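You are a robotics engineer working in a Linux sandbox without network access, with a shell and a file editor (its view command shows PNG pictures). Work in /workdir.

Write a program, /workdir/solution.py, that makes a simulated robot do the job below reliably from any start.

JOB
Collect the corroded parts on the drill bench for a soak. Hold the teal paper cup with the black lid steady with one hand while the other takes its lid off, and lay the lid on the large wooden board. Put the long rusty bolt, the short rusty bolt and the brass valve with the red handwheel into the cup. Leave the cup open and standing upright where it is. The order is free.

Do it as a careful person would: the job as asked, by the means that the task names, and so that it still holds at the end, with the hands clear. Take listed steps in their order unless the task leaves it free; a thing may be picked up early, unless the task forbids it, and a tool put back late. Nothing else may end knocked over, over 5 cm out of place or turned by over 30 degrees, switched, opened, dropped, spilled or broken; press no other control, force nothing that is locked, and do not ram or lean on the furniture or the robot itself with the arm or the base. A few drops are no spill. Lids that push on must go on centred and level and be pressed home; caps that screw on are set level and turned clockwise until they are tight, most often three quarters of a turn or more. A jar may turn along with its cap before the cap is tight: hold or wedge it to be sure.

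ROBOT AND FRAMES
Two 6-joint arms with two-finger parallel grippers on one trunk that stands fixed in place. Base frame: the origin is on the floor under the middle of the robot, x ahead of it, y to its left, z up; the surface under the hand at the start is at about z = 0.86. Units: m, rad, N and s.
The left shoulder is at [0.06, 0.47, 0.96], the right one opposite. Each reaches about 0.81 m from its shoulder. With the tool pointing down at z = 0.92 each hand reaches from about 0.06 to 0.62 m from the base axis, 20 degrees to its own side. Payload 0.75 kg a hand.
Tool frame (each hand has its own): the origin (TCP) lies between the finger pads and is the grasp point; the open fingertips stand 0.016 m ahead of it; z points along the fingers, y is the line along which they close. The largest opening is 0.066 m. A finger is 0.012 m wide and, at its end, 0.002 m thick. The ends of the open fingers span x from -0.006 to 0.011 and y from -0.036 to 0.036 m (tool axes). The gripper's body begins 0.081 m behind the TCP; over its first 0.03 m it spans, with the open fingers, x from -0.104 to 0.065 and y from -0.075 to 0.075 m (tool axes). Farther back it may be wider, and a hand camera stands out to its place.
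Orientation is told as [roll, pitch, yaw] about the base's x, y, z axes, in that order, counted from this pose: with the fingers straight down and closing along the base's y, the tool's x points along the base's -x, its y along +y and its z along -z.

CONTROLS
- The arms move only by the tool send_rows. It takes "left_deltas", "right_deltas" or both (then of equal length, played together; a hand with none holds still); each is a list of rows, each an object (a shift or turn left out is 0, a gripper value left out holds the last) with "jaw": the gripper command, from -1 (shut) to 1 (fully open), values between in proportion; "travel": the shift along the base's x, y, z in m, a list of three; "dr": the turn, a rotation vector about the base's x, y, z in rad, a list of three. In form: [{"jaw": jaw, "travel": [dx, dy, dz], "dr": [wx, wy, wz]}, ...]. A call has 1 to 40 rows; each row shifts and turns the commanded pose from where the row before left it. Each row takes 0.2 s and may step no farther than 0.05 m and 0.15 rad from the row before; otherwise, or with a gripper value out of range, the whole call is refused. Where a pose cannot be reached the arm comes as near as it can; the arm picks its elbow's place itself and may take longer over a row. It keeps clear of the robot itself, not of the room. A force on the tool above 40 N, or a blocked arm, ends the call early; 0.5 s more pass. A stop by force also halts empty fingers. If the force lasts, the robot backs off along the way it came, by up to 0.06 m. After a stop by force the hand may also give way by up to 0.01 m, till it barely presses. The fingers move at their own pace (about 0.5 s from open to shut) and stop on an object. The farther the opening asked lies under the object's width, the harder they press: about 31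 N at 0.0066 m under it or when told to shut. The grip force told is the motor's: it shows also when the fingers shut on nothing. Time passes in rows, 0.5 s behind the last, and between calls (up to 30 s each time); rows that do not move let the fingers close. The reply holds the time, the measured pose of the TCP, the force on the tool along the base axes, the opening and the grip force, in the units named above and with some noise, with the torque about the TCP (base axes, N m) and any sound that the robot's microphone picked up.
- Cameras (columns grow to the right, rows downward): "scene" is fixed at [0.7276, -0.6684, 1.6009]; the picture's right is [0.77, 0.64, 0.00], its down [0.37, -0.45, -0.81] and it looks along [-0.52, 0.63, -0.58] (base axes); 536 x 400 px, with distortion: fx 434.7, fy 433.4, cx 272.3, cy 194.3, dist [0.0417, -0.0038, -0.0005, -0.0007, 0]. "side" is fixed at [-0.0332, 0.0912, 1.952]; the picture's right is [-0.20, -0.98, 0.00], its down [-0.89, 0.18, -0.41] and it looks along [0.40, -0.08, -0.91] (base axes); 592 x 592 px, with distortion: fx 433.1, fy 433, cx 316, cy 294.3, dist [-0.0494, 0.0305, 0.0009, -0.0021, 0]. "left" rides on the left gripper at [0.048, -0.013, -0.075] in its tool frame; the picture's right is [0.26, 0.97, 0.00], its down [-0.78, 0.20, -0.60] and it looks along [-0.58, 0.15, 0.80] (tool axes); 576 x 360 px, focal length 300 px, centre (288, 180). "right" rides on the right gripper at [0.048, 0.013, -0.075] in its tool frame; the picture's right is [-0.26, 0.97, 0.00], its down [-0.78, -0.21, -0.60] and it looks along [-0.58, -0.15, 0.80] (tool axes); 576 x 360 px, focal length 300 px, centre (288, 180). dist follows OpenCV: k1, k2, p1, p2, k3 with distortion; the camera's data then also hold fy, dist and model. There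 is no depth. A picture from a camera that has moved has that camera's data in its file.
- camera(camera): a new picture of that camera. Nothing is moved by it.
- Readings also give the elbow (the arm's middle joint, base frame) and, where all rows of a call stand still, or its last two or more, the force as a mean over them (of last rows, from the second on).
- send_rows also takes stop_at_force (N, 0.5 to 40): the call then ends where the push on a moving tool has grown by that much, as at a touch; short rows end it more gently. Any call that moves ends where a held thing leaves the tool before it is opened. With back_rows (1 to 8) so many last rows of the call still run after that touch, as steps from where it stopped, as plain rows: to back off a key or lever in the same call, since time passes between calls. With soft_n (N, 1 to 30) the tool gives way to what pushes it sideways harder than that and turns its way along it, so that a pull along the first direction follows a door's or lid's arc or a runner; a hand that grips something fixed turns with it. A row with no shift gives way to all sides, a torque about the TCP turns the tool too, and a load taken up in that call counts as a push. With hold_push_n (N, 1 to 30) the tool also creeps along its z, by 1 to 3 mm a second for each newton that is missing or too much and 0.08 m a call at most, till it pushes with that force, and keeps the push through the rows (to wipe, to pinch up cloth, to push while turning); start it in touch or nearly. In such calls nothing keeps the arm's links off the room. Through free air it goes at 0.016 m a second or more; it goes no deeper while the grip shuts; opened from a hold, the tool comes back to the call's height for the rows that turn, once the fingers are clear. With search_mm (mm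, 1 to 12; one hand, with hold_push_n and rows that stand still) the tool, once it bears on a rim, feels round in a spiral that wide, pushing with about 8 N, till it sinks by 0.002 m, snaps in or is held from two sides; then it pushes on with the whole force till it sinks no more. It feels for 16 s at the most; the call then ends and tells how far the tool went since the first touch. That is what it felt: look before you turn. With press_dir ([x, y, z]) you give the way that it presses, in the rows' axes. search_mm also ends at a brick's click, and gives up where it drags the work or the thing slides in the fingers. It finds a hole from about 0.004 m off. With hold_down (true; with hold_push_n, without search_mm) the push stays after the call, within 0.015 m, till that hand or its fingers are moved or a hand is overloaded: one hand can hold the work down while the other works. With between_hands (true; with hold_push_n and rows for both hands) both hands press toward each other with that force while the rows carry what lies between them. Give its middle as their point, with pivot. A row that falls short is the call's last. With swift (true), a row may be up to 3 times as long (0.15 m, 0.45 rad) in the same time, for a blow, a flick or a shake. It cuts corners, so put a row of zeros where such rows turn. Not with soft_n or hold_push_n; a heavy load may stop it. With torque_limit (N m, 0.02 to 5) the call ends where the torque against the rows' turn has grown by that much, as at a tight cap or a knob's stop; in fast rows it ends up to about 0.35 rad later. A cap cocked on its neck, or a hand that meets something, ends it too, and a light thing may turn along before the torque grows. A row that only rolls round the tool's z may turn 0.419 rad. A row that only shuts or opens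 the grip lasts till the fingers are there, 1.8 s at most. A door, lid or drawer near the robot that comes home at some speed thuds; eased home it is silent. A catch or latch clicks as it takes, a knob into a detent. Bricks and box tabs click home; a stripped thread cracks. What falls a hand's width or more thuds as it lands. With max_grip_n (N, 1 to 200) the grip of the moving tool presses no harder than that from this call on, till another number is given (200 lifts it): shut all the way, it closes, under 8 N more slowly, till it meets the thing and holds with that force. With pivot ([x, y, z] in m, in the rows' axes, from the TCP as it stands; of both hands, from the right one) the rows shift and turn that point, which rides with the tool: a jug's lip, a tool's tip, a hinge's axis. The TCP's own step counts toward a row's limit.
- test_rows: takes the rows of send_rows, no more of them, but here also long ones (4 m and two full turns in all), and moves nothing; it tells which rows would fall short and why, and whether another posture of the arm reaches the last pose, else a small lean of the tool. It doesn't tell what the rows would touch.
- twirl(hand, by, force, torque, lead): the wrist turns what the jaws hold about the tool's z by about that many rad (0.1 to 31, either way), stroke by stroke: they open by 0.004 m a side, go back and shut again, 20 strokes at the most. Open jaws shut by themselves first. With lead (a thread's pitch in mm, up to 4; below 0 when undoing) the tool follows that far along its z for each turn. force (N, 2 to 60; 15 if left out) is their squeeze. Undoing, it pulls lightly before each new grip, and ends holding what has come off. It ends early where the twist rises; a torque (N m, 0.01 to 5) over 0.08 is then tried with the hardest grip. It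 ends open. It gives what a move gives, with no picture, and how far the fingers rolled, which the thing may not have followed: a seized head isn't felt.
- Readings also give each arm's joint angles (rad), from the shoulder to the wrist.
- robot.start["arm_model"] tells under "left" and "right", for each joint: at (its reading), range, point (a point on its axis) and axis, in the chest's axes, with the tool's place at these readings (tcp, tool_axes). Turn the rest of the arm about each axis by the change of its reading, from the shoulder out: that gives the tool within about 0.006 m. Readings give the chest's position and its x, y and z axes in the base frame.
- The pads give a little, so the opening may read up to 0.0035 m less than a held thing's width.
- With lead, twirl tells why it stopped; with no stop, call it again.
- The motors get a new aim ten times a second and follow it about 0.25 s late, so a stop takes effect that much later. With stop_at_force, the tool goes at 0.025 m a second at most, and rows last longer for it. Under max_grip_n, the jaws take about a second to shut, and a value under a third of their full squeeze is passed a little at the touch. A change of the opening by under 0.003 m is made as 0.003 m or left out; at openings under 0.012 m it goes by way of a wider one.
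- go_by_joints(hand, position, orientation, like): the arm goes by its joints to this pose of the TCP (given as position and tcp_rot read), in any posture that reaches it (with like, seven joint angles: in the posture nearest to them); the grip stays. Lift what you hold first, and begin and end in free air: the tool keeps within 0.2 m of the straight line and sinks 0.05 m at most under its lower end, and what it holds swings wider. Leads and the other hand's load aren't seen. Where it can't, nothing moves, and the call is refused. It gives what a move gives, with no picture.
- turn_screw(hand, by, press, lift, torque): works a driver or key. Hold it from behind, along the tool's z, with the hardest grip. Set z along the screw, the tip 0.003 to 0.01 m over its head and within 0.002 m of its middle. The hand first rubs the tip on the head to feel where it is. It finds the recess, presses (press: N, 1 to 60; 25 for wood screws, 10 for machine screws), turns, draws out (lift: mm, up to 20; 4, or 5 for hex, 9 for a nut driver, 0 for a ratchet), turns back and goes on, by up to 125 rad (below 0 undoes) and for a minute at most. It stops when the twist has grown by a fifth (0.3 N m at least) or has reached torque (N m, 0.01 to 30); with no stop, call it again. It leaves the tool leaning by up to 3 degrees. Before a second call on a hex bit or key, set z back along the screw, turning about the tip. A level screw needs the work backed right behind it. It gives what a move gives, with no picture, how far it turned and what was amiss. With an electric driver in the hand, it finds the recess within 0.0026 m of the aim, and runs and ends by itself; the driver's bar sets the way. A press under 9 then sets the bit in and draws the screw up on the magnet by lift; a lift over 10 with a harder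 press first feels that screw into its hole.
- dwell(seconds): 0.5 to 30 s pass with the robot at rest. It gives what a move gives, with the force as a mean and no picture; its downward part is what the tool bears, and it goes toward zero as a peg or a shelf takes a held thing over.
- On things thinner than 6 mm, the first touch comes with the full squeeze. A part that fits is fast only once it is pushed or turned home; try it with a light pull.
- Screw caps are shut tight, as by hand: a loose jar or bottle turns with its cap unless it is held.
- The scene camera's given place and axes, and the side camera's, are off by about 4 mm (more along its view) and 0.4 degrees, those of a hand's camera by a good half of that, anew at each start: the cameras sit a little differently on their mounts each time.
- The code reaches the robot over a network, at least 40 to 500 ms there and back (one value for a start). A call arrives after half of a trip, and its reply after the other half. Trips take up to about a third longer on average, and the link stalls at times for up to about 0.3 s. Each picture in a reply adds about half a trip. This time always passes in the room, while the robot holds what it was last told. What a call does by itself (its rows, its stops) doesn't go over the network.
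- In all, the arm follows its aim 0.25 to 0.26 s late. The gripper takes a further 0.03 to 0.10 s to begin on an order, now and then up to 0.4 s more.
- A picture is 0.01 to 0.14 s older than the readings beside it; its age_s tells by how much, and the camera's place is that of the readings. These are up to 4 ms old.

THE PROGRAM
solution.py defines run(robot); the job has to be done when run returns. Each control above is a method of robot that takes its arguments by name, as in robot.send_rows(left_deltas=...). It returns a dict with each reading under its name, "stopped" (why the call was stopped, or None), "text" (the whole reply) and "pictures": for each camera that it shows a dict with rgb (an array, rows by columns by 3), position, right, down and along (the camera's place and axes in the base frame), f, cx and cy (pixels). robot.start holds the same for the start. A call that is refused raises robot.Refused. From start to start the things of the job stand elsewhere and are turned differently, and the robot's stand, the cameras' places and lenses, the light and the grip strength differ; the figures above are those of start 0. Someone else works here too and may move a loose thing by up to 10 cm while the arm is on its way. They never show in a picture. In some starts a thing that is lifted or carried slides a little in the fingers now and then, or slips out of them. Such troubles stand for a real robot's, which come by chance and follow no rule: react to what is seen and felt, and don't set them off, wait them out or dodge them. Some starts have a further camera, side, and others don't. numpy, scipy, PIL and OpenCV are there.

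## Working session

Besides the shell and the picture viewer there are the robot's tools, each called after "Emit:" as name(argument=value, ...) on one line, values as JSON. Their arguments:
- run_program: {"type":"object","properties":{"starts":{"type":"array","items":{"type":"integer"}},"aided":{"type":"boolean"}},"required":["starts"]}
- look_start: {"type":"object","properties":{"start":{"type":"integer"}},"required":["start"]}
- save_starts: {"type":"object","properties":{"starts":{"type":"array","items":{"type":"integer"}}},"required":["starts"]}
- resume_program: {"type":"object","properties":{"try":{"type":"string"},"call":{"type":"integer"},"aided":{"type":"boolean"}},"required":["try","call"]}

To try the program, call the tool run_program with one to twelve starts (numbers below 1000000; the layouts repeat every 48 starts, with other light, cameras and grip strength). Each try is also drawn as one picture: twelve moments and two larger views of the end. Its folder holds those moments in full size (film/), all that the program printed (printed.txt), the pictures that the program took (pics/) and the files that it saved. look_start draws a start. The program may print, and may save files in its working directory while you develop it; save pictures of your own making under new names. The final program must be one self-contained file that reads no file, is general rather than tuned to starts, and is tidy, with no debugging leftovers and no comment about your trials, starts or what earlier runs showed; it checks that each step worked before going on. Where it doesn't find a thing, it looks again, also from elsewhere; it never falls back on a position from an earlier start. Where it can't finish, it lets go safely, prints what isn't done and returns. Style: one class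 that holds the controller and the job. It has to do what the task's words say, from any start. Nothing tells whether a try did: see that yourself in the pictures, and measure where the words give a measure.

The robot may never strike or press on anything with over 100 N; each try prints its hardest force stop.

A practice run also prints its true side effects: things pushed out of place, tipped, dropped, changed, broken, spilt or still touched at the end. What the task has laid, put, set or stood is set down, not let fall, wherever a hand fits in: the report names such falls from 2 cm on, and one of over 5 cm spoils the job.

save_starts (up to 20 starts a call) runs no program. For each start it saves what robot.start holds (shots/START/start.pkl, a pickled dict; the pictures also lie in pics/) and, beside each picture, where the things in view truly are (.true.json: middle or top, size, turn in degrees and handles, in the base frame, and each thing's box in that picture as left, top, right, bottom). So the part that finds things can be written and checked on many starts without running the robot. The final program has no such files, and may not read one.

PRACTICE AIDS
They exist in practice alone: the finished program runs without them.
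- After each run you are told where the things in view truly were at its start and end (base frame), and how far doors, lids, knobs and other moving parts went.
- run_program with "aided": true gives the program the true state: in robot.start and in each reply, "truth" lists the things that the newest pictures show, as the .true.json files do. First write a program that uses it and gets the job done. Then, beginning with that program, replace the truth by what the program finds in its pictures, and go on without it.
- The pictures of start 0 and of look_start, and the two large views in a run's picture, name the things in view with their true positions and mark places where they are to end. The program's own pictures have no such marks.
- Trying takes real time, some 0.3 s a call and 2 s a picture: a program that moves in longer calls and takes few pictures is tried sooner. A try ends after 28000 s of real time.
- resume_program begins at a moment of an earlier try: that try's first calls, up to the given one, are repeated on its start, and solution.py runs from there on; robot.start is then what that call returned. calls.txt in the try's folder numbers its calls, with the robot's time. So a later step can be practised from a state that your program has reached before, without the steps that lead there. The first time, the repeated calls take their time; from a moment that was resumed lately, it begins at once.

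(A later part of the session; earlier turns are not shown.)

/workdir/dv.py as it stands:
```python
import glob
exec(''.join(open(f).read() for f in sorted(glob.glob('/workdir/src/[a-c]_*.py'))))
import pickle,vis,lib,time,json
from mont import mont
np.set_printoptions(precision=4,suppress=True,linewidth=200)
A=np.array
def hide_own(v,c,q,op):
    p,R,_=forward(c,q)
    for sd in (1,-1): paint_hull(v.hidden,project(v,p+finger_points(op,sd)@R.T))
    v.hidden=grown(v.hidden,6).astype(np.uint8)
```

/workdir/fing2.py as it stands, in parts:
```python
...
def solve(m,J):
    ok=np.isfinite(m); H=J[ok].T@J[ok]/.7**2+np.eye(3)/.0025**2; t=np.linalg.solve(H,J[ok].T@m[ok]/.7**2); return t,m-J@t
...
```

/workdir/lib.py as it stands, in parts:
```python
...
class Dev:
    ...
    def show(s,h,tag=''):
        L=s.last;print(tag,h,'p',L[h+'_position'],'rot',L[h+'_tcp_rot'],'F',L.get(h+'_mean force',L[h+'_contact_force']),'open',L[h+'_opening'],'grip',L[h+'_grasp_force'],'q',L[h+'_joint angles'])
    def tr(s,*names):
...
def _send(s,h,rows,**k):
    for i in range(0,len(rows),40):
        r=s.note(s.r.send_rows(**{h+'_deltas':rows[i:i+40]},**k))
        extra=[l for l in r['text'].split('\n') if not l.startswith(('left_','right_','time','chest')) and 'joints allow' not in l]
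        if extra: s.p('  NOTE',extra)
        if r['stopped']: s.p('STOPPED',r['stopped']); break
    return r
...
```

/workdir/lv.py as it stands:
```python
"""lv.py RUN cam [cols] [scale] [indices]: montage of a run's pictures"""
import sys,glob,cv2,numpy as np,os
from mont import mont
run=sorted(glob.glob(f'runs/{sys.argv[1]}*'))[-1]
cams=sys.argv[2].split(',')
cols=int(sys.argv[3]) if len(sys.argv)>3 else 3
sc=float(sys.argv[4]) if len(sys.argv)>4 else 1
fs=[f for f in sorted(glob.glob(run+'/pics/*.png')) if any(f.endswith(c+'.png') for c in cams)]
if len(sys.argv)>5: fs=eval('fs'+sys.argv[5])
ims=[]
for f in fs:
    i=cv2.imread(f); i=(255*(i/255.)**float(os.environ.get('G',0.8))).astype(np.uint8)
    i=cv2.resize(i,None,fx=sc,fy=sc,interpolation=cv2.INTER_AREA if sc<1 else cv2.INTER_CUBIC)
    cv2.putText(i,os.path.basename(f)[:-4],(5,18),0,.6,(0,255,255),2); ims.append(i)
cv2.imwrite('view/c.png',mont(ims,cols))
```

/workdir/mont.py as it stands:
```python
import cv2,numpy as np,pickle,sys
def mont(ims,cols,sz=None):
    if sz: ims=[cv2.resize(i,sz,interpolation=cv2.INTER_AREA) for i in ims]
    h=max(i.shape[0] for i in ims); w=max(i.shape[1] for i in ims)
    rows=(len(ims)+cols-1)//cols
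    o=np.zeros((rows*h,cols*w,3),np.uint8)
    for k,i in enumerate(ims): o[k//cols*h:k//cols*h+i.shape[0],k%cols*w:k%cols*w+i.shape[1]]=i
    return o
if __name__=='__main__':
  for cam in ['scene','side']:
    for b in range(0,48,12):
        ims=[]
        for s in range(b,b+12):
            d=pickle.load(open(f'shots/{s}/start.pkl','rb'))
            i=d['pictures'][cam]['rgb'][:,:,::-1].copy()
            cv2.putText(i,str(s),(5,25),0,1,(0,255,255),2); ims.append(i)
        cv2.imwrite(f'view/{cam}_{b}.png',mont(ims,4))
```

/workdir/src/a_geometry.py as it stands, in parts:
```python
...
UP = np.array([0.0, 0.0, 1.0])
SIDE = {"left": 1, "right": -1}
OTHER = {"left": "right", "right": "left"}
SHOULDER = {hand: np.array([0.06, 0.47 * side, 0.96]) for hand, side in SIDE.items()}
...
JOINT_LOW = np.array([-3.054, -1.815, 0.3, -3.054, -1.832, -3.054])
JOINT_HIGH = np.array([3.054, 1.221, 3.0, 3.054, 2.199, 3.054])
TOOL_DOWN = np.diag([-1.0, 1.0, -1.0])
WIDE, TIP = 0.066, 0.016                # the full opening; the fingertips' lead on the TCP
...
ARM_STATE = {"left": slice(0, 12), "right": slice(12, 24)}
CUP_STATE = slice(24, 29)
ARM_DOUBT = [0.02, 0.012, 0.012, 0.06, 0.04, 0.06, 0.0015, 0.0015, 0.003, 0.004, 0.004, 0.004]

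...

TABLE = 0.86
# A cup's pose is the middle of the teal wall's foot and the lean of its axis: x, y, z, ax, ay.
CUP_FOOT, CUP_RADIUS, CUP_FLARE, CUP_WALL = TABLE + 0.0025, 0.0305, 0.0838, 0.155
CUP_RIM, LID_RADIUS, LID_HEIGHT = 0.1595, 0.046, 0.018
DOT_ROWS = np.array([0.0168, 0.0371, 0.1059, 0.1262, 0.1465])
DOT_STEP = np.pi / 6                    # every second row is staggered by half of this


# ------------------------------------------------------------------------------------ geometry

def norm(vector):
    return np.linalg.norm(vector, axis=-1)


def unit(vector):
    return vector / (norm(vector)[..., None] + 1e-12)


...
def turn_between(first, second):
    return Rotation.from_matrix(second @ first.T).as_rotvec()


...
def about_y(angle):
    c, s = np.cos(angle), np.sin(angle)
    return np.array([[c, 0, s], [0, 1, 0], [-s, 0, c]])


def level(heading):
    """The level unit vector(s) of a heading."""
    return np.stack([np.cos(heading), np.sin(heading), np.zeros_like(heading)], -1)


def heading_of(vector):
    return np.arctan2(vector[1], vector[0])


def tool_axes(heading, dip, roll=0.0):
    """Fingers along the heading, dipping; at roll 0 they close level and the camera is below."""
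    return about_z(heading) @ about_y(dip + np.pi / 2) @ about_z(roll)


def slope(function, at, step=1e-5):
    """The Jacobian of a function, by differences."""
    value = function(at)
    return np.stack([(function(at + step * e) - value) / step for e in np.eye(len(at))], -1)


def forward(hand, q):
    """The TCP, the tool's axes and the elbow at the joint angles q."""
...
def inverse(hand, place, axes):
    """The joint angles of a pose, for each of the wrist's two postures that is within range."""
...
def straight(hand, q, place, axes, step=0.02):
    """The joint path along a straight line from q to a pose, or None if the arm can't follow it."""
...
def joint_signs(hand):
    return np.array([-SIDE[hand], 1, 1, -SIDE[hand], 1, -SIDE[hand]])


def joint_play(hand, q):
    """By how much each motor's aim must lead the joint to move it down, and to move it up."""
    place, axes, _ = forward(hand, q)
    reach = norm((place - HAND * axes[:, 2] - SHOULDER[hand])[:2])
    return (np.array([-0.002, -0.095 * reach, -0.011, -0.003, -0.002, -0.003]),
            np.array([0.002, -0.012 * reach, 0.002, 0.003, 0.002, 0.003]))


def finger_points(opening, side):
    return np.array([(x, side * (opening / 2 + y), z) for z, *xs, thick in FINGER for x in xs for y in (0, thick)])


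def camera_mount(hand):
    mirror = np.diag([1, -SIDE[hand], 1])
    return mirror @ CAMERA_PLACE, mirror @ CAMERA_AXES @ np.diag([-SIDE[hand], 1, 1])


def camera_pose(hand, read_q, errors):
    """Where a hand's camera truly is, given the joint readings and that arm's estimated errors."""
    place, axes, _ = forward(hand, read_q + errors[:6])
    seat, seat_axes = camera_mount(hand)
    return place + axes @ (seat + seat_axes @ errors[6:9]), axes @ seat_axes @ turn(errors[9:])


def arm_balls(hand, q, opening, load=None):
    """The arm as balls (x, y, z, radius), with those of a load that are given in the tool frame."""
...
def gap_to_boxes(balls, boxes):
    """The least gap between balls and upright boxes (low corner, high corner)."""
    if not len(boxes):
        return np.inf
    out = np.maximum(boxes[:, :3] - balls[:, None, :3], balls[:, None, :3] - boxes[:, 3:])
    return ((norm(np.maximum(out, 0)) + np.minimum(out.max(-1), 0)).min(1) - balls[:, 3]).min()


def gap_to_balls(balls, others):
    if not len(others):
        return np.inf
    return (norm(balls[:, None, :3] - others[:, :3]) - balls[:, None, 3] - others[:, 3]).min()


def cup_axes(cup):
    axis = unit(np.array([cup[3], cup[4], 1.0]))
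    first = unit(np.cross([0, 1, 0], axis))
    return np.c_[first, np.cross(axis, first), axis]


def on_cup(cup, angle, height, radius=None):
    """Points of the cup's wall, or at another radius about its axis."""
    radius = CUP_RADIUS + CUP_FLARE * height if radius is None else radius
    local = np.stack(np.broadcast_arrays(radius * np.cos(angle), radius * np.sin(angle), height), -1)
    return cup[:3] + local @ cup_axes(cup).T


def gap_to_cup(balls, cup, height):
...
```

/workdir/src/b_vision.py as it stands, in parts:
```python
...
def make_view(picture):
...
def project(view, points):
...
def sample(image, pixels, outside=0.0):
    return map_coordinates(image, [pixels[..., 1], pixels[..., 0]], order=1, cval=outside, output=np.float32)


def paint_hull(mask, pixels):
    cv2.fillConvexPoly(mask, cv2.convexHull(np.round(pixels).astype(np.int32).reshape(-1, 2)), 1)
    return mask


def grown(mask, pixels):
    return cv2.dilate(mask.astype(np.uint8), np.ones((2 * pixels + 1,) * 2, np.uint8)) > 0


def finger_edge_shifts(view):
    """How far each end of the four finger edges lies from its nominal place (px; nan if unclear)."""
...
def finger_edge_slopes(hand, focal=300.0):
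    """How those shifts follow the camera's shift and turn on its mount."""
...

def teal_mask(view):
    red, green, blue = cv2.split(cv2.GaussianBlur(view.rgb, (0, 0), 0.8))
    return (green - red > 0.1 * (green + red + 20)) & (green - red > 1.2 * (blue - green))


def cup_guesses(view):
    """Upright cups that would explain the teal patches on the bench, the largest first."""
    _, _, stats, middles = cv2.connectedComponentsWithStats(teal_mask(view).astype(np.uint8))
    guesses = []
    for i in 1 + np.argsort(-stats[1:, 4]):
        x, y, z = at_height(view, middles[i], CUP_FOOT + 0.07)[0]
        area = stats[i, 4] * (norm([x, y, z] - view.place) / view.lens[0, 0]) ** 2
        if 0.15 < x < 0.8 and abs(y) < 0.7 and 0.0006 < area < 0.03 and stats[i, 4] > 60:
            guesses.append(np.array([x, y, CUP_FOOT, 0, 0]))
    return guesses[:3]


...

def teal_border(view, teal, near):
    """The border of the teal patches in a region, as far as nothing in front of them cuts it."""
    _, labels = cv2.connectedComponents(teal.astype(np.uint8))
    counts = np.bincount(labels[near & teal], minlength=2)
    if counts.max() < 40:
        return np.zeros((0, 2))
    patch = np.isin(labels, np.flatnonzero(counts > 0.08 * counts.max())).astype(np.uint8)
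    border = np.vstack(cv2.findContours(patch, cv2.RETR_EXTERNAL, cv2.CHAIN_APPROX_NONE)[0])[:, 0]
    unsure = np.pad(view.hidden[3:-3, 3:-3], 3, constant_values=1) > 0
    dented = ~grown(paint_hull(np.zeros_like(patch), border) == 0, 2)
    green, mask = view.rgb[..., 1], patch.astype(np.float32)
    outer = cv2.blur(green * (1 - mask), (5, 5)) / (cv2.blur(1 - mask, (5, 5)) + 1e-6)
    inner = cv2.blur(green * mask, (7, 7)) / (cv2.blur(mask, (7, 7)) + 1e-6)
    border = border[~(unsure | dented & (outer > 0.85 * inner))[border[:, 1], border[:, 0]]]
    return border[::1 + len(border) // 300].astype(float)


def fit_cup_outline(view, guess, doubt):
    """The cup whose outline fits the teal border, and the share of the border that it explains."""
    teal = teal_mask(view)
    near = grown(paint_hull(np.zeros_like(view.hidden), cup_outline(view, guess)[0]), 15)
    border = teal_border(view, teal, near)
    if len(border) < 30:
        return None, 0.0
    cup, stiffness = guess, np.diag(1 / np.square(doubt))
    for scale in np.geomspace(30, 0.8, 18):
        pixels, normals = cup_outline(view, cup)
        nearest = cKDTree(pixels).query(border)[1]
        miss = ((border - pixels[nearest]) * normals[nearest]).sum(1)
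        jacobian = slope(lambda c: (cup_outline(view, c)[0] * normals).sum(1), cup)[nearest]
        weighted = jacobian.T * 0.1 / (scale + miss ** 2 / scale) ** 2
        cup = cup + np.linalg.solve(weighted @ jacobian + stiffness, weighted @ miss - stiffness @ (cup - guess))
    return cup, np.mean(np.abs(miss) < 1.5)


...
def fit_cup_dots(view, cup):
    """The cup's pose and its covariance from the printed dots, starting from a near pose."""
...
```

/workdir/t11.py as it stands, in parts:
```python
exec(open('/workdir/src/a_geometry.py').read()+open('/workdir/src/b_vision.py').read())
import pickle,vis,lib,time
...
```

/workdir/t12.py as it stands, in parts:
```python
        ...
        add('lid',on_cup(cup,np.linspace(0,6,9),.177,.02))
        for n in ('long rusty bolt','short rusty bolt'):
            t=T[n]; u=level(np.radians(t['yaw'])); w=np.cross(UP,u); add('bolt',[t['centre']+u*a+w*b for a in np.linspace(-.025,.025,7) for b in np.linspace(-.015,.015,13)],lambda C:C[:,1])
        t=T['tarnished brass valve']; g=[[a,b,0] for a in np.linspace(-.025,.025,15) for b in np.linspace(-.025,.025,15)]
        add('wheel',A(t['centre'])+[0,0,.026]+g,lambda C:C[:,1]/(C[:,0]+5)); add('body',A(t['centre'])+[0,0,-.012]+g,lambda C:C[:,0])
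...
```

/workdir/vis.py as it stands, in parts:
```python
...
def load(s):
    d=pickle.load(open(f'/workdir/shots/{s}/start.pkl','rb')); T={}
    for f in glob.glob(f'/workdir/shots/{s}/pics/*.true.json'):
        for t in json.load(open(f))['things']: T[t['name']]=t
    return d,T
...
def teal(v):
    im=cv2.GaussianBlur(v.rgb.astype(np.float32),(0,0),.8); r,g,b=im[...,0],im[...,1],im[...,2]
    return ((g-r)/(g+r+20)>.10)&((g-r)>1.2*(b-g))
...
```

```bash
cd /workdir; python - <<'EOF'
s=open('src/b_vision.py').read()
old=s[s.index("def teal_mask(view):"):s.index("def cup_guesses")]
new='''def bench_colours(view):
    """The colours of the well lit, unclipped parts of the bench top in a view."""
    pixels = project(view, BENCH_GRID)
    colours = np.stack([sample(channel, pixels) for channel in cv2.split(view.rgb)], -1)
    colours = colours[(sample(view.hidden, pixels, 1) < 0.5) & (colours[:, 0] > 1.02 * colours[:, 2] + 5)]
    if not len(colours):
        return colours
    return colours[(colours[:, 1] > 0.65 * np.percentile(colours[:, 1], 85)) & (colours.max(1) < 250)]


def balance(view, bench):
    """Adds lightness, redness and blueness to a view, as log ratios to the bench's colour."""
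    red, green, blue = cv2.split(np.log(cv2.GaussianBlur(view.rgb, (0, 0), 0.7) / np.float32(bench) + 0.02))
    view.light, view.red, view.blue = green, red - green, blue - green
    view.teal = (view.red < -0.26) & (view.blue < -0.5 * view.red + 0.03) & (view.blue > -0.2)


'''
s=s.replace(old,new).replace("teal_mask(view)","view.teal")
s=s.replace("def teal_border(view, teal, near):","def teal_border(view, near):").replace("cv2.connectedComponents(teal.astype","cv2.connectedComponents(view.teal.astype").replace("labels[near & teal]","labels[near & view.teal]")
s=s.replace("    teal = view.teal\n    near = grown","    near = grown").replace("teal_border(view, teal, near)","teal_border(view, near)")
open('src/b_vision.py','w').write(s)
s=open('src/a_geometry.py').read()
s=s.replace("TABLE = 0.86\n","TABLE = 0.86\nBENCH_GRID = np.array(list(product(np.arange(0.31, 0.8, 0.01), np.arange(-0.6, 0.7, 0.01), [TABLE])))\n")
open('src/a_geometry.py','w').write(s)
EOF
cat >> dv.py <<'EOF'
def sview(d,c):
    v=make_view(d['pictures'][c])
    if c in SIDE: hide_own(v,c,lib.q6(c,d[c+'_joint angles']),.066); v.hand=c
    balance(v,np.median(bench_colours(v),0)); return v
EOF
cat > t10.py <<'EOF'
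from dv import *
E={'scene':[],'side':[]}
for s in range(48):
    d,T=vis.load(s); t=np.array(T['paper coffee cup']['centre'][:2])
    for c in E:
        v=sview(d,c); G=cup_guesses(v); F=[fit_cup_outline(v,g,[.04,.04,.002,.005,.005]) for g in G]
        F=[f for f in F if f[0] is not None]
        if not F:
            if c=='scene': print(s,c,'none',len(G))
            continue
        f=max(F,key=lambda f:f[1]); e=(f[0][:2]-t)*1000; E[c].append(e)
        if norm(e)>22 or (c=='scene' and f[1]<.55): print(s,c,e.round(0),[(float(round(f[1],2)),int(norm(f[0][:2]-t)*1000)) for f in F])
for c in E: print(c,len(E[c]),np.median(np.abs(E[c]),0))
n=ok=0;t0=time.time()
for run,s in (('015_start2',2),('015_start19',19)):
  d,_=vis.load(s); B={c:np.median(bench_colours(sview(d,c)),0) for c in SIDE}
  for c,pic,L,T in pickle.load(open(f'runs/{run}/log.pkl','rb')):
    if c not in SIDE: continue
    v=make_view(pic); hide_own(v,c,lib.q6(c,L[c+'_joint angles']),.066); balance(v,B[c])
    g=np.r_[T['paper coffee cup']['centre'][:2],CUP_FOOT,0,0]; cup,sh=fit_cup_outline(v,g,[.03,.03,.03,.08,.08]); n+=1
    if cup is not None and fit_cup_dots(v,cup): ok+=1
print(n,ok,time.time()-t0)
EOF
python t10.py
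```

```text
4 scene [-13.  -9.] [(0.55, 15)]
5 scene [ -5. -24.] [(0.69, 24)]
12 scene [-4. -1.] [(0.49, 3)]
13 scene [3. 2.] [(0.42, 3)]
14 scene [ 6. 14.] [(0.49, 15)]
14 side [-17. -17.] [(0.2, 24)]
15 scene [ 5. -1.] [(0.54, 4)]
20 side [-15. -32.] [(0.28, 35)]
21 scene [ 0. -5.] [(0.45, 4)]
24 side [-23.  -8.] [(0.34, 24)]
26 scene [-8.  2.] [(0.52, 8)]
26 side [  5. -23.] [(0.33, 23)]
29 scene [-9.  5.] [(0.53, 9)]
30 scene [32. 21.] [(0.35, 38)]
33 scene [ -7. -13.] [(0.47, 14)]
34 scene [ 0. 12.] [(0.53, 11)]
36 side [ -0. -36.] [(0.29, 35)]
39 scene [-4.  4.] [(0.36, 6)]
41 side [-12. -20.] [(0.12, 23)]
45 scene [ 35. -20.] [(0.21, 40)]
46 scene [-12.   3.] [(0.5, 12)]
scene 48 [4.3419 5.4631]
side 26 [5.6065 4.8359]
90 81 8.366488218307495
```

```bash
cd /workdir/src; python - <<'EOF'
s=open('a_geometry.py').read()
s=s.replace('''DOT_STEP = np.pi / 6                    # every second row is staggered by half of this
''','''DOT_STEP = np.pi / 6                    # every second row is staggered by half of this
# The drill press as boxes about its spindle: base, table, vise screw, chuck, head, feed lever.
DRILL = np.array([[-0.12, -0.095, TABLE, 0.2, 0.095, 0.897], [-0.088, -0.088, 1.0, 0.2, 0.088, 1.09],
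                  [-0.148, -0.032, 1.038, -0.08, 0.032, 1.102], [-0.03, -0.03, 1.09, 0.2, 0.03, 1.3],
                  [-0.08, -0.08, 1.27, 0.3, 0.08, 1.6], [-0.092, -0.12, 1.19, 0.15, -0.08, 1.44]])
# The wall, the robot's mast and the bases of its arms.
ROOM = np.array([[0.86, -2, 0, 2, 2, 3], [-1, -0.12, 0, 0.0, 0.12, 3],
                 [-0.04, 0.37, 0, 0.14, 0.57, 1.0], [-0.04, -0.57, 0, 0.14, -0.37, 1.0]])
''')
open('a_geometry.py','w').write(s)
EOF
cat > d_controller.py <<'EOF'
class SoakJob:
    """The controller of both arms, and the job."""

    def __init__(self, robot):
        self.robot = robot
        self.reading = robot.start
        self.cameras = [name for name in robot.start["pictures"] if name not in SIDE]
        self.state = np.zeros(29)
        self.doubt = np.diag(np.square(2 * ARM_DOUBT + [0.03, 0.03, 0.0005, 0.001, 0.001]))
        self.aim = {hand: self.read_joints(hand) for hand in SIDE}
        self.load = {hand: None for hand in SIDE}
        self.colours = {}
        self.views = []
        self.drill = None
        self.clutter = np.array([[0.2, -1, TABLE, 1, 1, TABLE + 0.06]])
        self.parts = {}
        self.cup_height = CUP_RIM + LID_HEIGHT

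    # ---------------------------------------------------------------------------- the estimate

    @property
    def cup(self):
        return self.state[CUP_STATE].copy()

    def errors(self, hand):
        return self.state[ARM_STATE[hand]]

    def read_joints(self, hand, place=None):
        """The joint readings, steadied by the more exact reading of the TCP's place."""
        q = np.delete(self.reading[f"{hand}_joint angles"], 2) * joint_signs(hand)
        jacobian = slope(lambda angles: forward(hand, angles)[0], q)
        miss = self.reading[f"{hand}_position"] - forward(hand, q)[0]
        return q + jacobian.T @ np.linalg.solve(jacobian @ jacobian.T + 0.01 * np.eye(3), miss)

    def joints(self, hand):
        return self.read_joints(hand) + self.errors(hand)[:6]

    def pose(self, hand):
        return forward(hand, self.joints(hand))[:2]

    def opening(self, hand):
        return self.reading[f"{hand}_opening"]

    def balls(self, hand):
        return arm_balls(hand, self.joints(hand), self.opening(hand), self.load[hand])

    def learn(self, expected, measured, noise, gate=30.0):
        """An iterated Kalman update; a measurement that contradicts the estimate is turned down."""
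        state = self.state
        for _ in range(3):
            jacobian = slope(expected, state)
            miss = measured - expected(state) + jacobian @ (state - self.state)
            weight = np.linalg.inv(jacobian @ self.doubt @ jacobian.T + noise)
            gain = self.doubt @ jacobian.T @ weight
            state = self.state + gain @ miss
        if miss @ weight @ miss > gate:
            return False
        self.state, self.doubt = state, self.doubt - gain @ jacobian @ self.doubt
        self.doubt = (self.doubt + self.doubt.T) / 2
        return True

    def doubt_cup(self, shift=0.1, lean=0.0):
        self.doubt[CUP_STATE, CUP_STATE] += np.diag(np.square([shift, shift, 0.03 * lean, lean, lean]))

    # --------------------------------------------------------------------------------- looking

    def look(self, camera, picture=None):
        view = make_view(picture or self.call("camera", camera=camera)["pictures"][camera])
        if camera in SIDE:
            seat, seat_axes = camera_mount(camera)
            axes, q = view.axes @ seat_axes.T, self.read_joints(camera)
            exact = [p for p in inverse(camera, view.place - axes @ seat, axes) if np.abs(p - q).max() < 0.02]
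            view.hand, view.read_q, view.opening = camera, exact[0] if exact else q, self.opening(camera)
            self.place_view(view)
            place, axes = self.pose(camera)
            for side in (1, -1):
                paint_hull(view.hidden, project(view, place + finger_points(view.opening, side) @ axes.T))
        for hand in SIDE:
            if hand != camera:
                paint_arm(view, self.balls(hand))
        view.hidden = grown(view.hidden, 5).astype(np.uint8)
        colours = bench_colours(view)
        if len(colours) > 400 or camera not in self.colours and len(colours) > 20:
            self.colours.setdefault(camera, []).append(np.median(colours, 0))
        balance(view, np.median(self.colours.get(camera, [BENCH_COLOUR]), 0))
        self.views.append(view)
        return view

    def place_view(self, view):
        if view.hand:
            view.place, view.axes = camera_pose(view.hand, view.read_q, self.errors(view.hand))

    def sight_cup(self, view):
        """Learns from a hand camera's view of the cup; tells whether it shows the cup at all."""
        def expected(state):
            place, axes = camera_pose(view.hand, view.read_q, state[ARM_STATE[view.hand]])
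            change, cup = view.axes @ axes.T, state[CUP_STATE]
            axis = change @ cup_axes(cup)[:, 2]
            return np.r_[view.place + change @ (cup[:3] - place), axis[:2] / axis[2]]

        for guess in [self.cup] + cup_guesses(view):
            rough, _ = fit_cup_outline(view, guess, [0.03, 0.03, 0.03, 0.08, 0.08])
            fit = rough is not None and fit_cup_dots(view, rough)
            if not fit:
                continue
            noise = fit[1] + np.diag(np.square([0.0006] * 3 + [0.002] * 2))
            for shift, lean in ((0, 0), (0.1, 0), (0, 0.1)):
                self.doubt_cup(shift, lean)
                if self.learn(expected, fit[0], noise):
                    view.cup_moved = shift + lean > 0
                    self.place_view(view)
                    return True
        return False

    def viewpoints(self, hand, target, headings, dips, rolls, distance, opening=None):
        """Free arm postures whose camera sees the target between the fingers."""
        seat, seat_axes = camera_mount(hand)
        sight = unit(np.array([-0.5, 0.0, 0.87]))
        world, outward = self.world(hand), heading_of(target - SHOULDER[hand])
        found = []
        for heading, dip, roll in product(headings, dips, rolls):
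            axes = tool_axes(outward + heading, dip, roll) @ about_y(np.arctan2(-sight[0], sight[2]))
            found += inverse(hand, target - axes @ (seat + distance * sight), axes)
        return [q for q in found if abs(q[4]) > 0.2 and self.clearance(hand, q, world) > 0.03]

    # ---------------------------------------------------------------------------- keeping clear

    def world(self, hand, without=()):
        """What this hand has to keep clear of; 'without' names what it is meant to touch."""
        if self.drill is None:
            low, high = [0.54, self.cup[1] + 0.12, 0], [0.6, 1.0, 0]
        else:
            low = high = [*self.drill, 0]
        other = self.balls(OTHER[hand])
        other[:, 3] = np.maximum(other[:, 3], 0.01)
        parts = [part_balls(part) for name, part in self.parts.items() if name not in without]
        return SimpleNamespace(boxes=np.vstack([ROOM, DRILL + np.r_[low, high], self.clutter]),
                               balls=np.vstack([other] + parts), opening=self.opening(hand), load=self.load[hand],
                               cup=None if "cup" in without else self.cup, floor=0 if "bench" in without else TABLE)

    def clearance(self, hand, q, world):
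        balls = arm_balls(hand, q, world.opening, world.load)
        gaps = [(balls[:, 2] - balls[:, 3]).min() - world.floor, gap_to_boxes(balls, world.boxes),
                gap_to_balls(balls, world.balls)]
        if world.cup is not None:
            gaps.append(gap_to_cup(balls, world.cup, self.cup_height))
        if gap_to_balls(balls[:-11], balls[-11:-5]) < 0 or gap_to_balls(balls[:-11], balls[-4:-2]) < 0:
            gaps.append(-0.01)
        return min(gaps)

    def route(self, hand, goal):
        """Postures that lead to the goal by straight joint moves through free air, or None."""
        start, world = self.joints(hand), self.world(hand)
        ends = [(forward(hand, q)[0], self.clearance(hand, q, world)) for q in (start, goal)]
        known = {}

        def free(first, last):
            key = first.tobytes() + last.tobytes()
            if key not in known:
                known[key] = all(
                    self.clearance(hand, q, world) > min(0.03, *(
                        gap - 0.004 + 0.15 * norm(forward(hand, q)[0] - place) for place, gap in ends))
                    for q in np.linspace(first, last, 2 + int(norm((last - first) * JOINT_SWEEP) / 0.02)))
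            return known[key]

        def near(q):
            lifts = [q + [swing, back, bend, 0, 0, 0] for swing, back, bend in
                     product((0, -0.3, 0.3), (-0.15, -0.35, -0.6), (-0.25, 0, 0.3))]
            return [q] + [p for p in lifts if np.all((p > JOINT_LOW) & (p < JOINT_HIGH))
                          and self.clearance(hand, p, world) > 0.03]

        if free(start, goal):
            return [goal]
        routes = [[start, out, back, goal] for out, back in product(near(start), near(goal))]
        for way in sorted(routes, key=lambda way: norm(np.diff(way, axis=0) * JOINT_SWEEP).sum()):
            if free(way[0], way[1]) and free(way[2], way[3]) and free(way[1], way[2]):
                return [q for before, q in zip(way, way[1:]) if q is not before]
        return None

    def plan(self, hand, options, world, margin=0.008, keep=4):
        """The best options, each a cost and poses to pass on straight lines, that the arm can follow."""
        start, plans = self.joints(hand), []
        rated = [(option.cost + 0.3 * norm((q - start) * JOINT_SWEEP), q, option)
                 for option in options for q in inverse(hand, *option.poses[0])]
        for cost, first, option in sorted(rated, key=lambda entry: entry[0]):
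            if len(plans) >= keep and cost > sorted(plan.cost for plan in plans)[keep - 1]:
                break
            path = [first]
            for pose in option.poses[1:]:
                line = straight(hand, path[-1], *pose)
                if line is None:
                    break
                path += line
            else:
                gap = min(self.clearance(hand, q, world) for q in path)
                if gap > margin:
                    kink = min(abs(q[4]) for q in path)
                    cost += 20 * max(0.025 - gap, 0) + 2 * max(0.35 - kink, 0)
                    plans.append(SimpleNamespace(**{**vars(option), "cost": cost, "first": first}))
        return sorted(plans, key=lambda plan: plan.cost)[:keep]

    def begin(self, hand, plans):
        """Brings the arm to the first pose of the best plan that it can get to."""
        return next((plan for plan in plans if self.swing(hand, plan.first)), None)

    # ---------------------------------------------------------------------------------- moving

    def call(self, control, **arguments):
        reply = getattr(self.robot, control)(**arguments)
        self.reading = {**self.reading, **reply}
        return reply

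    def lead(self, hand, lead, before, q):
        """The motors' lead on the joints that takes up their play for the step to q."""
        down, up = joint_play(hand, q)
        return np.where(q - before > 4e-4, np.maximum(lead, up), np.where(q - before < -4e-4, np.minimum(lead, down), lead))

    def swing(self, hand, goal):
        """Goes to a posture through free air; tells whether it got there."""
        way = self.route(hand, goal)
        if way is None:
            return False
        for stop in way:
            start = self.joints(hand)
            legs = 1 + int(norm((stop - start) * JOINT_SWEEP) / 0.3)
            for q in np.linspace(start, stop, legs + 1)[1:]:
                down, up = joint_play(hand, q)
                aim = q - self.errors(hand)[:6] + self.lead(hand, (down + up) / 2, self.joints(hand), q)
                place, axes, _ = forward(hand, aim)
                try:
                    reply = self.call("go_by_joints", hand=hand, position=place.tolist(),
                                      orientation=Rotation.from_matrix(axes @ TOOL_DOWN).as_euler("xyz").tolist(),
                                      like=np.insert(aim * joint_signs(hand), 2, 0).tolist())
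                except self.robot.Refused:
                    return False
                self.aim[hand] = self.read_joints(hand) if reply["stopped"] else aim
                if reply["stopped"]:
                    return False
        return np.abs(self.joints(hand) - goal).max() < 0.15

    def follow(self, hand, path, **options):
        """Moves along a joint path by rows; tells whether it ran to its end."""
        before, offsets = self.joints(hand), self.errors(hand)[:6]
        down, up = joint_play(hand, before)
        aim, rows = self.aim[hand], []
        lead = np.clip(aim + offsets - before, 1.5 * down - 0.02, 1.5 * up + 0.02)
        for q in path:
            lead = self.lead(hand, lead, before, q)
            (start, start_axes, _), (place, axes, _) = forward(hand, aim), forward(hand, q - offsets + lead)
            twist = turn_between(start_axes, axes)
            count = 1 + int(max(norm(place - start) / 0.045, norm(twist) / 0.14))
            rows += count * [{"travel": ((place - start) / count).tolist(), "dr": (twist / count).tolist()}]
            before, aim = q, q - offsets + lead
        self.aim[hand] = aim
        return self.send(hand, rows + [{}], **options)

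    def send(self, hand, rows, **options):
        for first in range(0, len(rows), 40):
            if self.call("send_rows", **{f"{hand}_deltas": rows[first:first + 40]}, **options)["stopped"]:
                self.aim[hand] = self.read_joints(hand)
                return False
        return True

    def glide(self, hand, place, axes=None, step=0.02, within=None):
        """Goes on a straight line to a pose, correcting till it is 'within' that of its place."""
        axes = self.pose(hand)[1] if axes is None else axes
        for _ in range(4):
            path = straight(hand, self.joints(hand), place, axes, step)
            if path is None or not self.follow(hand, path):
                return False
            if within is None or norm(self.pose(hand)[0] - place) < within:
                break
        return True

    def shift(self, hand, by, step=0.02):
        return self.glide(hand, self.pose(hand)[0] + by, step=step)

    def open(self, hand, opening=WIDE):
        self.send(hand, [{"jaw": 2 * opening / WIDE - 1}, {}, {}])

    def close(self, hand, force=200):
        """Shuts the fingers with at most this force and tells the opening."""
        self.send(hand, [{"jaw": -1}] + 4 * [{}], max_grip_n=force)
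        for _ in range(6):
            before = self.opening(hand)
            self.send(hand, [{}])
            if abs(self.opening(hand) - before) < 0.0004:
                break
        return self.opening(hand)

    # ----------------------------------------------------------------------------- calibration

    def find_cup(self, views):
        """Sets the cup roughly from any view that shows it."""
        fits = [fit_cup_outline(view, guess, [0.04, 0.04, 0.002, 0.005, 0.005]) + (view,)
                for view in views for guess in cup_guesses(view)]
        fits = [(share + 0.3 * (view is views[0]), cup) for cup, share, view in fits if share > 0.15]
        if fits:
            self.state[CUP_STATE] = [*max(fits, key=lambda fit: fit[0])[1][:2], CUP_FOOT, 0, 0]
            self.doubt_cup()
        return bool(fits)

    def calibrate(self, hand):
        """Looks at the cup from the postures that tell most about the arm's joint offsets."""
        def worth(q):
            def expected(state):
                place, axes = camera_pose(hand, q - self.errors(hand)[:6], state[ARM_STATE[hand]])
                cup = state[CUP_STATE]
                return np.r_[(cup[:3] - place) @ axes / 0.001, cup_axes(cup)[:, 2] @ axes / 0.003]
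            jacobian = slope(expected, self.state)
            gain = np.linalg.slogdet(np.eye(6) + jacobian @ self.doubt @ jacobian.T)[1]
            return gain - 2.5 * norm((q - self.joints(hand)) * JOINT_SWEEP)

        sightings, failed = 0, []
        for _ in range(10):
            options = self.viewpoints(hand, self.cup[:3] + 0.085 * UP, (-0.7, -0.35, 0, 0.35, 0.7),
                                      (0.25, 0.5, 0.75), (-1.5, -0.75, 0, 0.75, 1.5), 0.24)
            options = [q for q in options if all(norm(q - p) > 0.6 for p in failed)]
            for q in sorted(options, key=worth, reverse=True)[:8]:
                if self.swing(hand, q):
                    break
            view = self.look(hand)
            if self.sight_cup(view):
                sightings += 1
            else:
                failed.append(self.joints(hand))
            if sightings == 4:
                return True
        return False

    def calibrate_camera(self, hand):
        """Learns how the camera sits on its mount from where it sees the open fingers."""
        shifts = np.array([finger_edge_shifts(view) for view in self.views
                           if view.hand == hand and view.opening > WIDE - 0.001])
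        for column, row in zip(shifts.T, finger_edge_slopes(hand)):
            seen = column[np.isfinite(column)]
            if len(seen) and np.sum(np.abs(seen - np.median(seen)) < 0.5) >= 2:
                self.learn(lambda state: row[None] @ state[ARM_STATE[hand]][6:], np.median(seen), np.eye(1), gate=16)

EOF
python - <<'EOF'
s=open('a_geometry.py').read()
s=s.replace("TOOL_DOWN = np","JOINT_SWEEP = np.array([0.6, 0.6, 0.45, 0.15, 0.2, 0.12])    # m that the hand moves for a rad\nTOOL_DOWN = np")
s=s.replace("BENCH_GRID =","BENCH_COLOUR = (212, 184, 151)\nBENCH_GRID =")
open('a_geometry.py','w').write(s)
s=open('b_vision.py').read()
s=s.replace('''def grown(mask, pixels):''','''def paint_arm(view, balls):
    """Marks what an arm hides in a view."""
    balls = balls[(balls[:, :3] - view.place) @ view.axes[:, 2] > 0.03]
    sizes = (balls[:, 3] + 0.018) * view.lens[0, 0] / ((balls[:, :3] - view.place) @ view.axes[:, 2])
    for middle, size in zip(project(view, balls[:, :3]), sizes):
        cv2.circle(view.hidden, (int(middle[0]), int(middle[1])), int(size), 1, -1)


def grown(mask, pixels):''')
open('b_vision.py','w').write(s)
EOF
cd /workdir; cat > devrun.py <<'EOF'
"""dev wrapper: builds the program from src/ and adds logging against the truth"""
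import glob,pickle,time,traceback,sys
exec(compile(''.join(open(f).read() for f in sorted(glob.glob('/workdir/src/[a-y]_*.py'))),'/workdir/main.py','exec'))
open('/workdir/main.py','w').write(''.join(open(f).read() for f in sorted(glob.glob('/workdir/src/[a-z]_*.py'))))
np.set_printoptions(precision=4,suppress=True,linewidth=220)
A=np.array
SHORT={'paper coffee cup':'cup','cup lid':'lid','long rusty bolt':'long','short rusty bolt':'short','tarnished brass valve':'valve'}
def mm(v): return str((A(v)*1000).round(0).astype(int).tolist()).replace(' ','')
class Dev(SoakJob):
    def __init__(s,robot):
        s.truth={}; s.n=0; s.depth=0; s.keep=[]
        if 'pictures' not in robot.start or 'scene' not in robot.start['pictures']: robot.start['pictures']={'scene':None,'side':None}
        s.take(robot.start); super().__init__(robot)
    def take(s,r):
        for t in r.get('truth',[]): s.truth[SHORT.get(t['name'],t['name'])]=t
    def p(s,*a):
        with open('log.txt','a') as f: print(f"{s.n:3d} {s.reading['time']:5.0f}"+' '*s.depth,*a,file=f)
    def tr(s,*names): return ' '.join(f"{n}{mm(s.truth[n]['centre'])}y{s.truth[n]['yaw']:.0f}t{s.truth[n]['tilt']}" for n in names or ('cup','lid') if n in s.truth)
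    def show(s,h,tag=''):
        p,R=s.pose(h); s.p(tag,h[0],mm(p),'F',np.round(s.reading.get(h+'_mean force',s.reading[h+'_contact_force']),0),'op',s.opening(h),s.reading[h+'_grasp_force'],s.tr())
    def call(s,control,**k):
        try: r=super().call(control,**k)
        except s.robot.Refused as e: s.p('REFUSED',control,e); raise
        s.n+=1; s.take(r)
        extra=[l for l in r['text'].split('\n') if not l.startswith(('left_','right_','time','chest')) and 'joints allow' not in l and control!='camera']
        if extra or r['stopped']: s.p('NOTE',control,r['stopped'],extra)
        return r
    def look(s,camera,picture=None):
        v=super().look(camera,picture); v.camera=camera; v.n=s.n; v.truth=dict(s.truth); return v
    def sight_cup(s,v):
        ok=super().sight_cup(v); s.p('sight',v.camera,ok,getattr(v,'cup_moved',''),mm(on_cup(s.cup,0,.0785,0)),np.degrees(s.cup[3:]).round(1),s.tr('cup')); return ok
    def cal(s):
        for h in SIDE:
            e=s.errors(h); sd=np.sqrt(np.diag(s.doubt))[ARM_STATE[h]]; s.p('cal',h,np.degrees(e[:6]).round(2),(e[6:9]*1000).round(1),'sd',np.degrees(sd[:6]).round(2),(sd[6:9]*1000).round(1))
    def dump(s,name='snap'):
        d={k:v for k,v in vars(s).items() if k not in('robot','views','keep')}; d['reading']={k:v for k,v in s.reading.items() if k!='pictures'}
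        pickle.dump(d,open(name+'.pkl','wb')); s.p('SNAP',name,s.n)
    def restore(s,path):
        d=pickle.load(open(path,'rb')); d.pop('reading'); vars(s).update(d)
    def dump_views(s):
        pickle.dump([{k:(x.astype(np.uint8) if k=='rgb' else x) for k,x in vars(v).items() if k not in('light','red','blue','teal')} for v in s.views],open('views.pkl','wb'))
EOF
cat > solution.py <<'EOF'
import sys; sys.path.insert(0,'/workdir')
from devrun import *
def run(robot):
    j=Dev(robot)
    V=[j.look(c,robot.start['pictures'][c]) for c in j.cameras+['left','right']]
    j.p(j.find_cup(V),j.cup)
    for h in ('left','right'):
        t=time.process_time(); j.p(j.calibrate(h)); j.calibrate_camera(h); j.cal(); j.p('cpu',time.process_time()-t)
    h='right'; p,R=j.pose(h)
    for d in ([0,0,.03],[0,0,-.02],[0,0,.005],[-.02,-.02,0],[0,.005,0],[0,0,.05],[.01,0,-.04]):
        p=p+d; n=j.n; ok=j.glide(h,p,R); e=mm(j.pose(h)[0]-p); j.glide(h,p,R,within=.0012); j.p(d,ok,e,mm(j.pose(h)[0]-p),np.degrees(turn_between(R,j.pose(h)[1])).round(1),j.n-n)
    j.dump(); j.dump_views()
EOF
```

```text
(no output)
```

Emit:
run_program(starts=[2], aided=true)

```text
start 2: the program ran to its end; ended at 70 s after 54 calls; force stops 0; side effects: none; picture: runs/016_start2/film.png
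truly, at the start (base frame, m): paper coffee cup middle [0.338, 0.06, 0.941], turned 4.0 degrees; long rusty bolt middle [0.328, -0.134, 0.868], turned 96.0 degrees; short rusty bolt middle [0.433, -0.069, 0.868], turned 150.0 degrees; tarnished brass valve middle [0.464, -0.221, 0.888], turned -88.0 degrees; drill vise screw middle [0.453, 0.355, 1.07], turned to -0.0 degrees (shut 0.0, open 2520.0); drill vise jaw middle [0.53, 0.355, 1.069], slid to -0.0 (shut 0.0, open 0.028); drill press switch middle [0.52, 0.355, 1.331], turned to -0.0 degrees (shut 0.0, open 50.0); drill press chuck middle [0.585, 0.355, 1.212], turned to 0.0 degrees (shut 0.0, open 360.0); drill press table middle [0.59, 0.355, 1.041], slid to 0.06 (shut 0.0, open 0.08); drill press quill middle [0.585, 0.355, 1.303], slid to -0.0 (shut 0.0, open 0.07); pine block middle [0.55, -0.37, 0.875], turned 0.0 degrees; drill press feed lever middle [0.62, 0.269, 1.33], turned to -0.0 degrees (shut 0.0, open 160.0); cup lid middle [0.338, 0.06, 1.032], turned 4.0 degrees
truly, at the end (base frame, m): paper coffee cup middle [0.338, 0.06, 0.941], turned 4.0 degrees; long rusty bolt middle [0.328, -0.134, 0.868], turned 96.0 degrees; short rusty bolt middle [0.433, -0.069, 0.868], turned 150.0 degrees; tarnished brass valve middle [0.464, -0.221, 0.888], turned -88.0 degrees; cup lid middle [0.338, 0.06, 1.032], turned 4.0 degrees; drill vise screw middle [0.453, 0.355, 1.07], turned to -0.0 degrees (shut 0.0, open 2520.0); drill vise jaw middle [0.53, 0.355, 1.069], slid to -0.0 (shut 0.0, open 0.028); oak board middle [0.65, -0.2, 0.875], turned 0.0 degrees; spring clamp handle middle [0.33, -0.205, 0.712], turned to -0.2 degrees (shut -28.0, open 14.0); spring clamp middle [0.296, -0.205, 0.711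], turned 0.0 degrees; drill press table middle [0.59, 0.355, 1.041], slid to 0.06 (shut 0.0, open 0.08); pine block middle [0.55, -0.37, 0.875], turned 0.0 degrees; drill press chuck middle [0.585, 0.355, 1.212], turned to 0.0 degrees (shut 0.0, open 360.0); drill press switch middle [0.52, 0.355, 1.331], turned to -0.0 degrees (shut 0.0, open 50.0)
truly, parts that move: drill vise screw turns from 0 (shut) to 2520 (open) degrees: -0 at the start, -0 to -0 on the way, -0 at the end; drill vise jaw slides from 0 (shut) to 28 (open) mm: -0 at the start, -0 to -0 on the way, -0 at the end; drill press switch turns from 0 (shut) to 50 (open) degrees: -0 at the start, -0 to -0 on the way, -0 at the end; drill press chuck turns from 0 (shut) to 360 (open) degrees: 0 at the start, 0 to 0 on the way, 0 at the end; drill press table slides from 0 (shut) to 80 (open) mm: 60 at the start, 60 to 60 on the way, 60 at the end; drill press quill slides from 0 (shut) to 70 (open) mm: -0 at the start, -0 to -0 on the way, -0 at the end; drill press feed lever turns from 0 (shut) to 160 (open) degrees: -0 at the start, -0 to -0 on the way, -0 at the end; table crank turns from -2160 (shut) to 720 (open) degrees: -0 at the start, -0 to -0 on the way, -0 at the end
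```

```bash
cd /workdir; cat runs/016*/log.txt; python lv.py 016 left,right 5 0.5
```

```text
  0     0 True [0.3416 0.0659 0.8625 0.     0.    ]
  4     5 sight left True False [338,55,941] [-0.  0.] cup[338,60,941]y4t0
  9    12 sight left True False [335,55,941] [-0.  0.] cup[338,60,941]y4t0
 13    18 sight left True False [334,55,941] [-0. -0.] cup[338,60,941]y4t0
 18    26 sight left True False [333,56,941] [-0.  0.] cup[338,60,941]y4t0
 18    26 True
 18    26 cal left [-0.02 -0.29  0.06 -2.08  0.03  0.42] [-0.2 -0.3 -3.8] sd [1.14 0.22 0.24 0.09 0.06 0.22] [0.4 0.3 0.8]
 18    26 cal right [0. 0. 0. 0. 0. 0.] [0. 0. 0.] sd [1.15 0.69 0.69 3.44 2.29 3.44] [1.5 1.5 3. ]
 18    26 cpu 3.5889128159999997
 22    30 sight right True False [335,58,941] [-0.  0.] cup[338,60,941]y4t0
 27    37 sight right True False [333,56,941] [-0.  0.] cup[338,60,941]y4t0
 31    43 sight right True False [332,56,941] [-0. -0.] cup[338,60,941]y4t0
 33    45 sight right True False [332,56,941] [-0. -0.] cup[338,60,941]y4t0
 33    45 True
 33    45 cal left [ 0.04 -0.25  0.04 -2.08  0.03  0.43] [-0.2 -0.3 -3.8] sd [0.22 0.21 0.23 0.09 0.06 0.22] [0.4 0.3 0.7]
 33    45 cal right [ 1.38 -0.06  0.47 -3.31  0.02 -1.72] [ 0.2 -1.6 -0.4] sd [0.19 0.22 0.24 0.13 0.08 0.23] [0.4 0.3 0.8]
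 33    45 cpu 3.2868871210000004
 37    50 [0, 0, 0.03] True [2,-2,-4] [-1,0,1] [-0.  -0.3  0.3] 4
 40    54 [0, 0, -0.02] True [0,-1,0] [0,1,0] [-0.3 -0.1 -0.2] 3
 43    57 [0, 0, 0.005] True [-1,2,-1] [0,0,0] [-0.1 -0.   0.2] 3
 46    60 [-0.02, -0.02, 0] True [1,0,-3] [-1,0,1] [ 0.4  0.3 -0.1] 3
 49    64 [0, 0.005, 0] True [-1,-2,0] [1,0,1] [-0.1 -0.1 -0. ] 3
 51    66 [0, 0, 0.05] True [2,0,0] [1,0,1] [-0.1 -0.1 -0.2] 2
 54    70 [0.01, 0, -0.04] True [-3,-1,-3] [0,0,0] [-0.   0.3  0.1] 3
 54    70 SNAP snap 54
```

View /workdir/view/c.png

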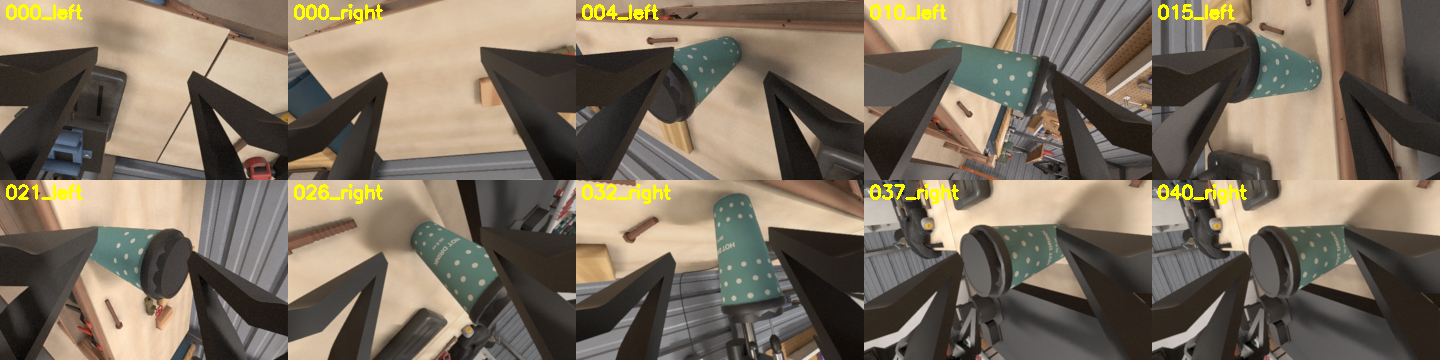

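```bash
cd /workdir; python - <<'EOF'
s=open('src/a_geometry.py').read()
s=s.replace("ARM_DOUBT = [0.02, 0.012, 0.012,","ARM_DOUBT = [0.02, 0.008, 0.005,")
open('src/a_geometry.py','w').write(s)
s=open('src/d_controller.py').read()
s=s.replace('''        seat, seat_axes = camera_mount(hand)
        sight = unit(np.array([-0.5, 0.0, 0.87]))
''','''        seat, seat_axes = camera_mount(hand)
        sight = unit(seat_axes @ [0.04 * -SIDE[hand], -0.12, 1])
''').replace("distance, opening=None):","distance):")
s=s.replace('''            options = [q for q in options if all(norm(q - p) > 0.6 for p in failed)]''','''            options = [q for q in options if all(norm(q - p) > 0.7 for p in been)]''')
s=s.replace('''            view = self.look(hand)
            if self.sight_cup(view):
                sightings += 1
            else:
                failed.append(self.joints(hand))
''','''            been.append(self.joints(hand))
            sightings += self.sight_cup(self.look(hand))
''').replace("sightings, failed = 0, []","sightings, been = 0, []")
open('src/d_controller.py','w').write(s)
EOF
cat > src/e_job.py <<'EOF'
    # --------------------------------------------------------------------------------- the cup

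    def cup_grip(self, heading, back=0.0, up=0.0):
        """The left hand's pose about the cup's foot, the only place narrow enough for the fingers."""
        place = np.r_[self.cup[:2], TABLE + 0.029 + up] - level(heading) * (0.013 + back)
        return place, tool_axes(heading, 0.5)

    def hold_cup(self):
        self.open("left")
        outward = heading_of(self.cup[:3] - SHOULDER["left"])
        options = [SimpleNamespace(heading=outward + by, cost=abs(by), poses=[
            self.cup_grip(outward + by, 0.09, 0.05), self.cup_grip(outward + by, 0.06, 0.004),
            self.cup_grip(outward + by)]) for by in np.arange(-0.9, 1.3, 0.1)]
        plan = self.begin("left", self.plan("left", options, self.world("left", ("cup", "bench"))))
        if plan is None or not self.sight_cup(self.look("left")):
            return False
        self.glide("left", *self.cup_grip(plan.heading, 0.06, 0.004), step=0.01, within=0.003)
        self.sight_cup(self.look("left"))
        self.glide("left", *self.cup_grip(plan.heading, 0.03), step=0.005, within=0.0012)
        self.glide("left", *self.cup_grip(plan.heading), step=0.004, within=0.002)
        return self.close("left", 10) > 0.045

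EOF
cat > solution.py <<'EOF'
import sys; sys.path.insert(0,'/workdir')
from devrun import *
def run(robot):
    j=Dev(robot)
    V=[j.look(c,robot.start['pictures'][c]) for c in j.cameras+['left','right']]
    j.p(j.find_cup(V),j.cup)
    for h in ('right','left'):
        j.p(j.calibrate(h)); j.calibrate_camera(h)
    j.cal(); j.clutter=np.zeros((0,6)); j.drill=(.59,.355)
    j.p(j.hold_cup()); j.show('left'); j.look('left'); j.look('scene'); j.look('side'); j.show('left')
    j.dump(); j.dump_views()
EOF
```

```text
(no output)
```

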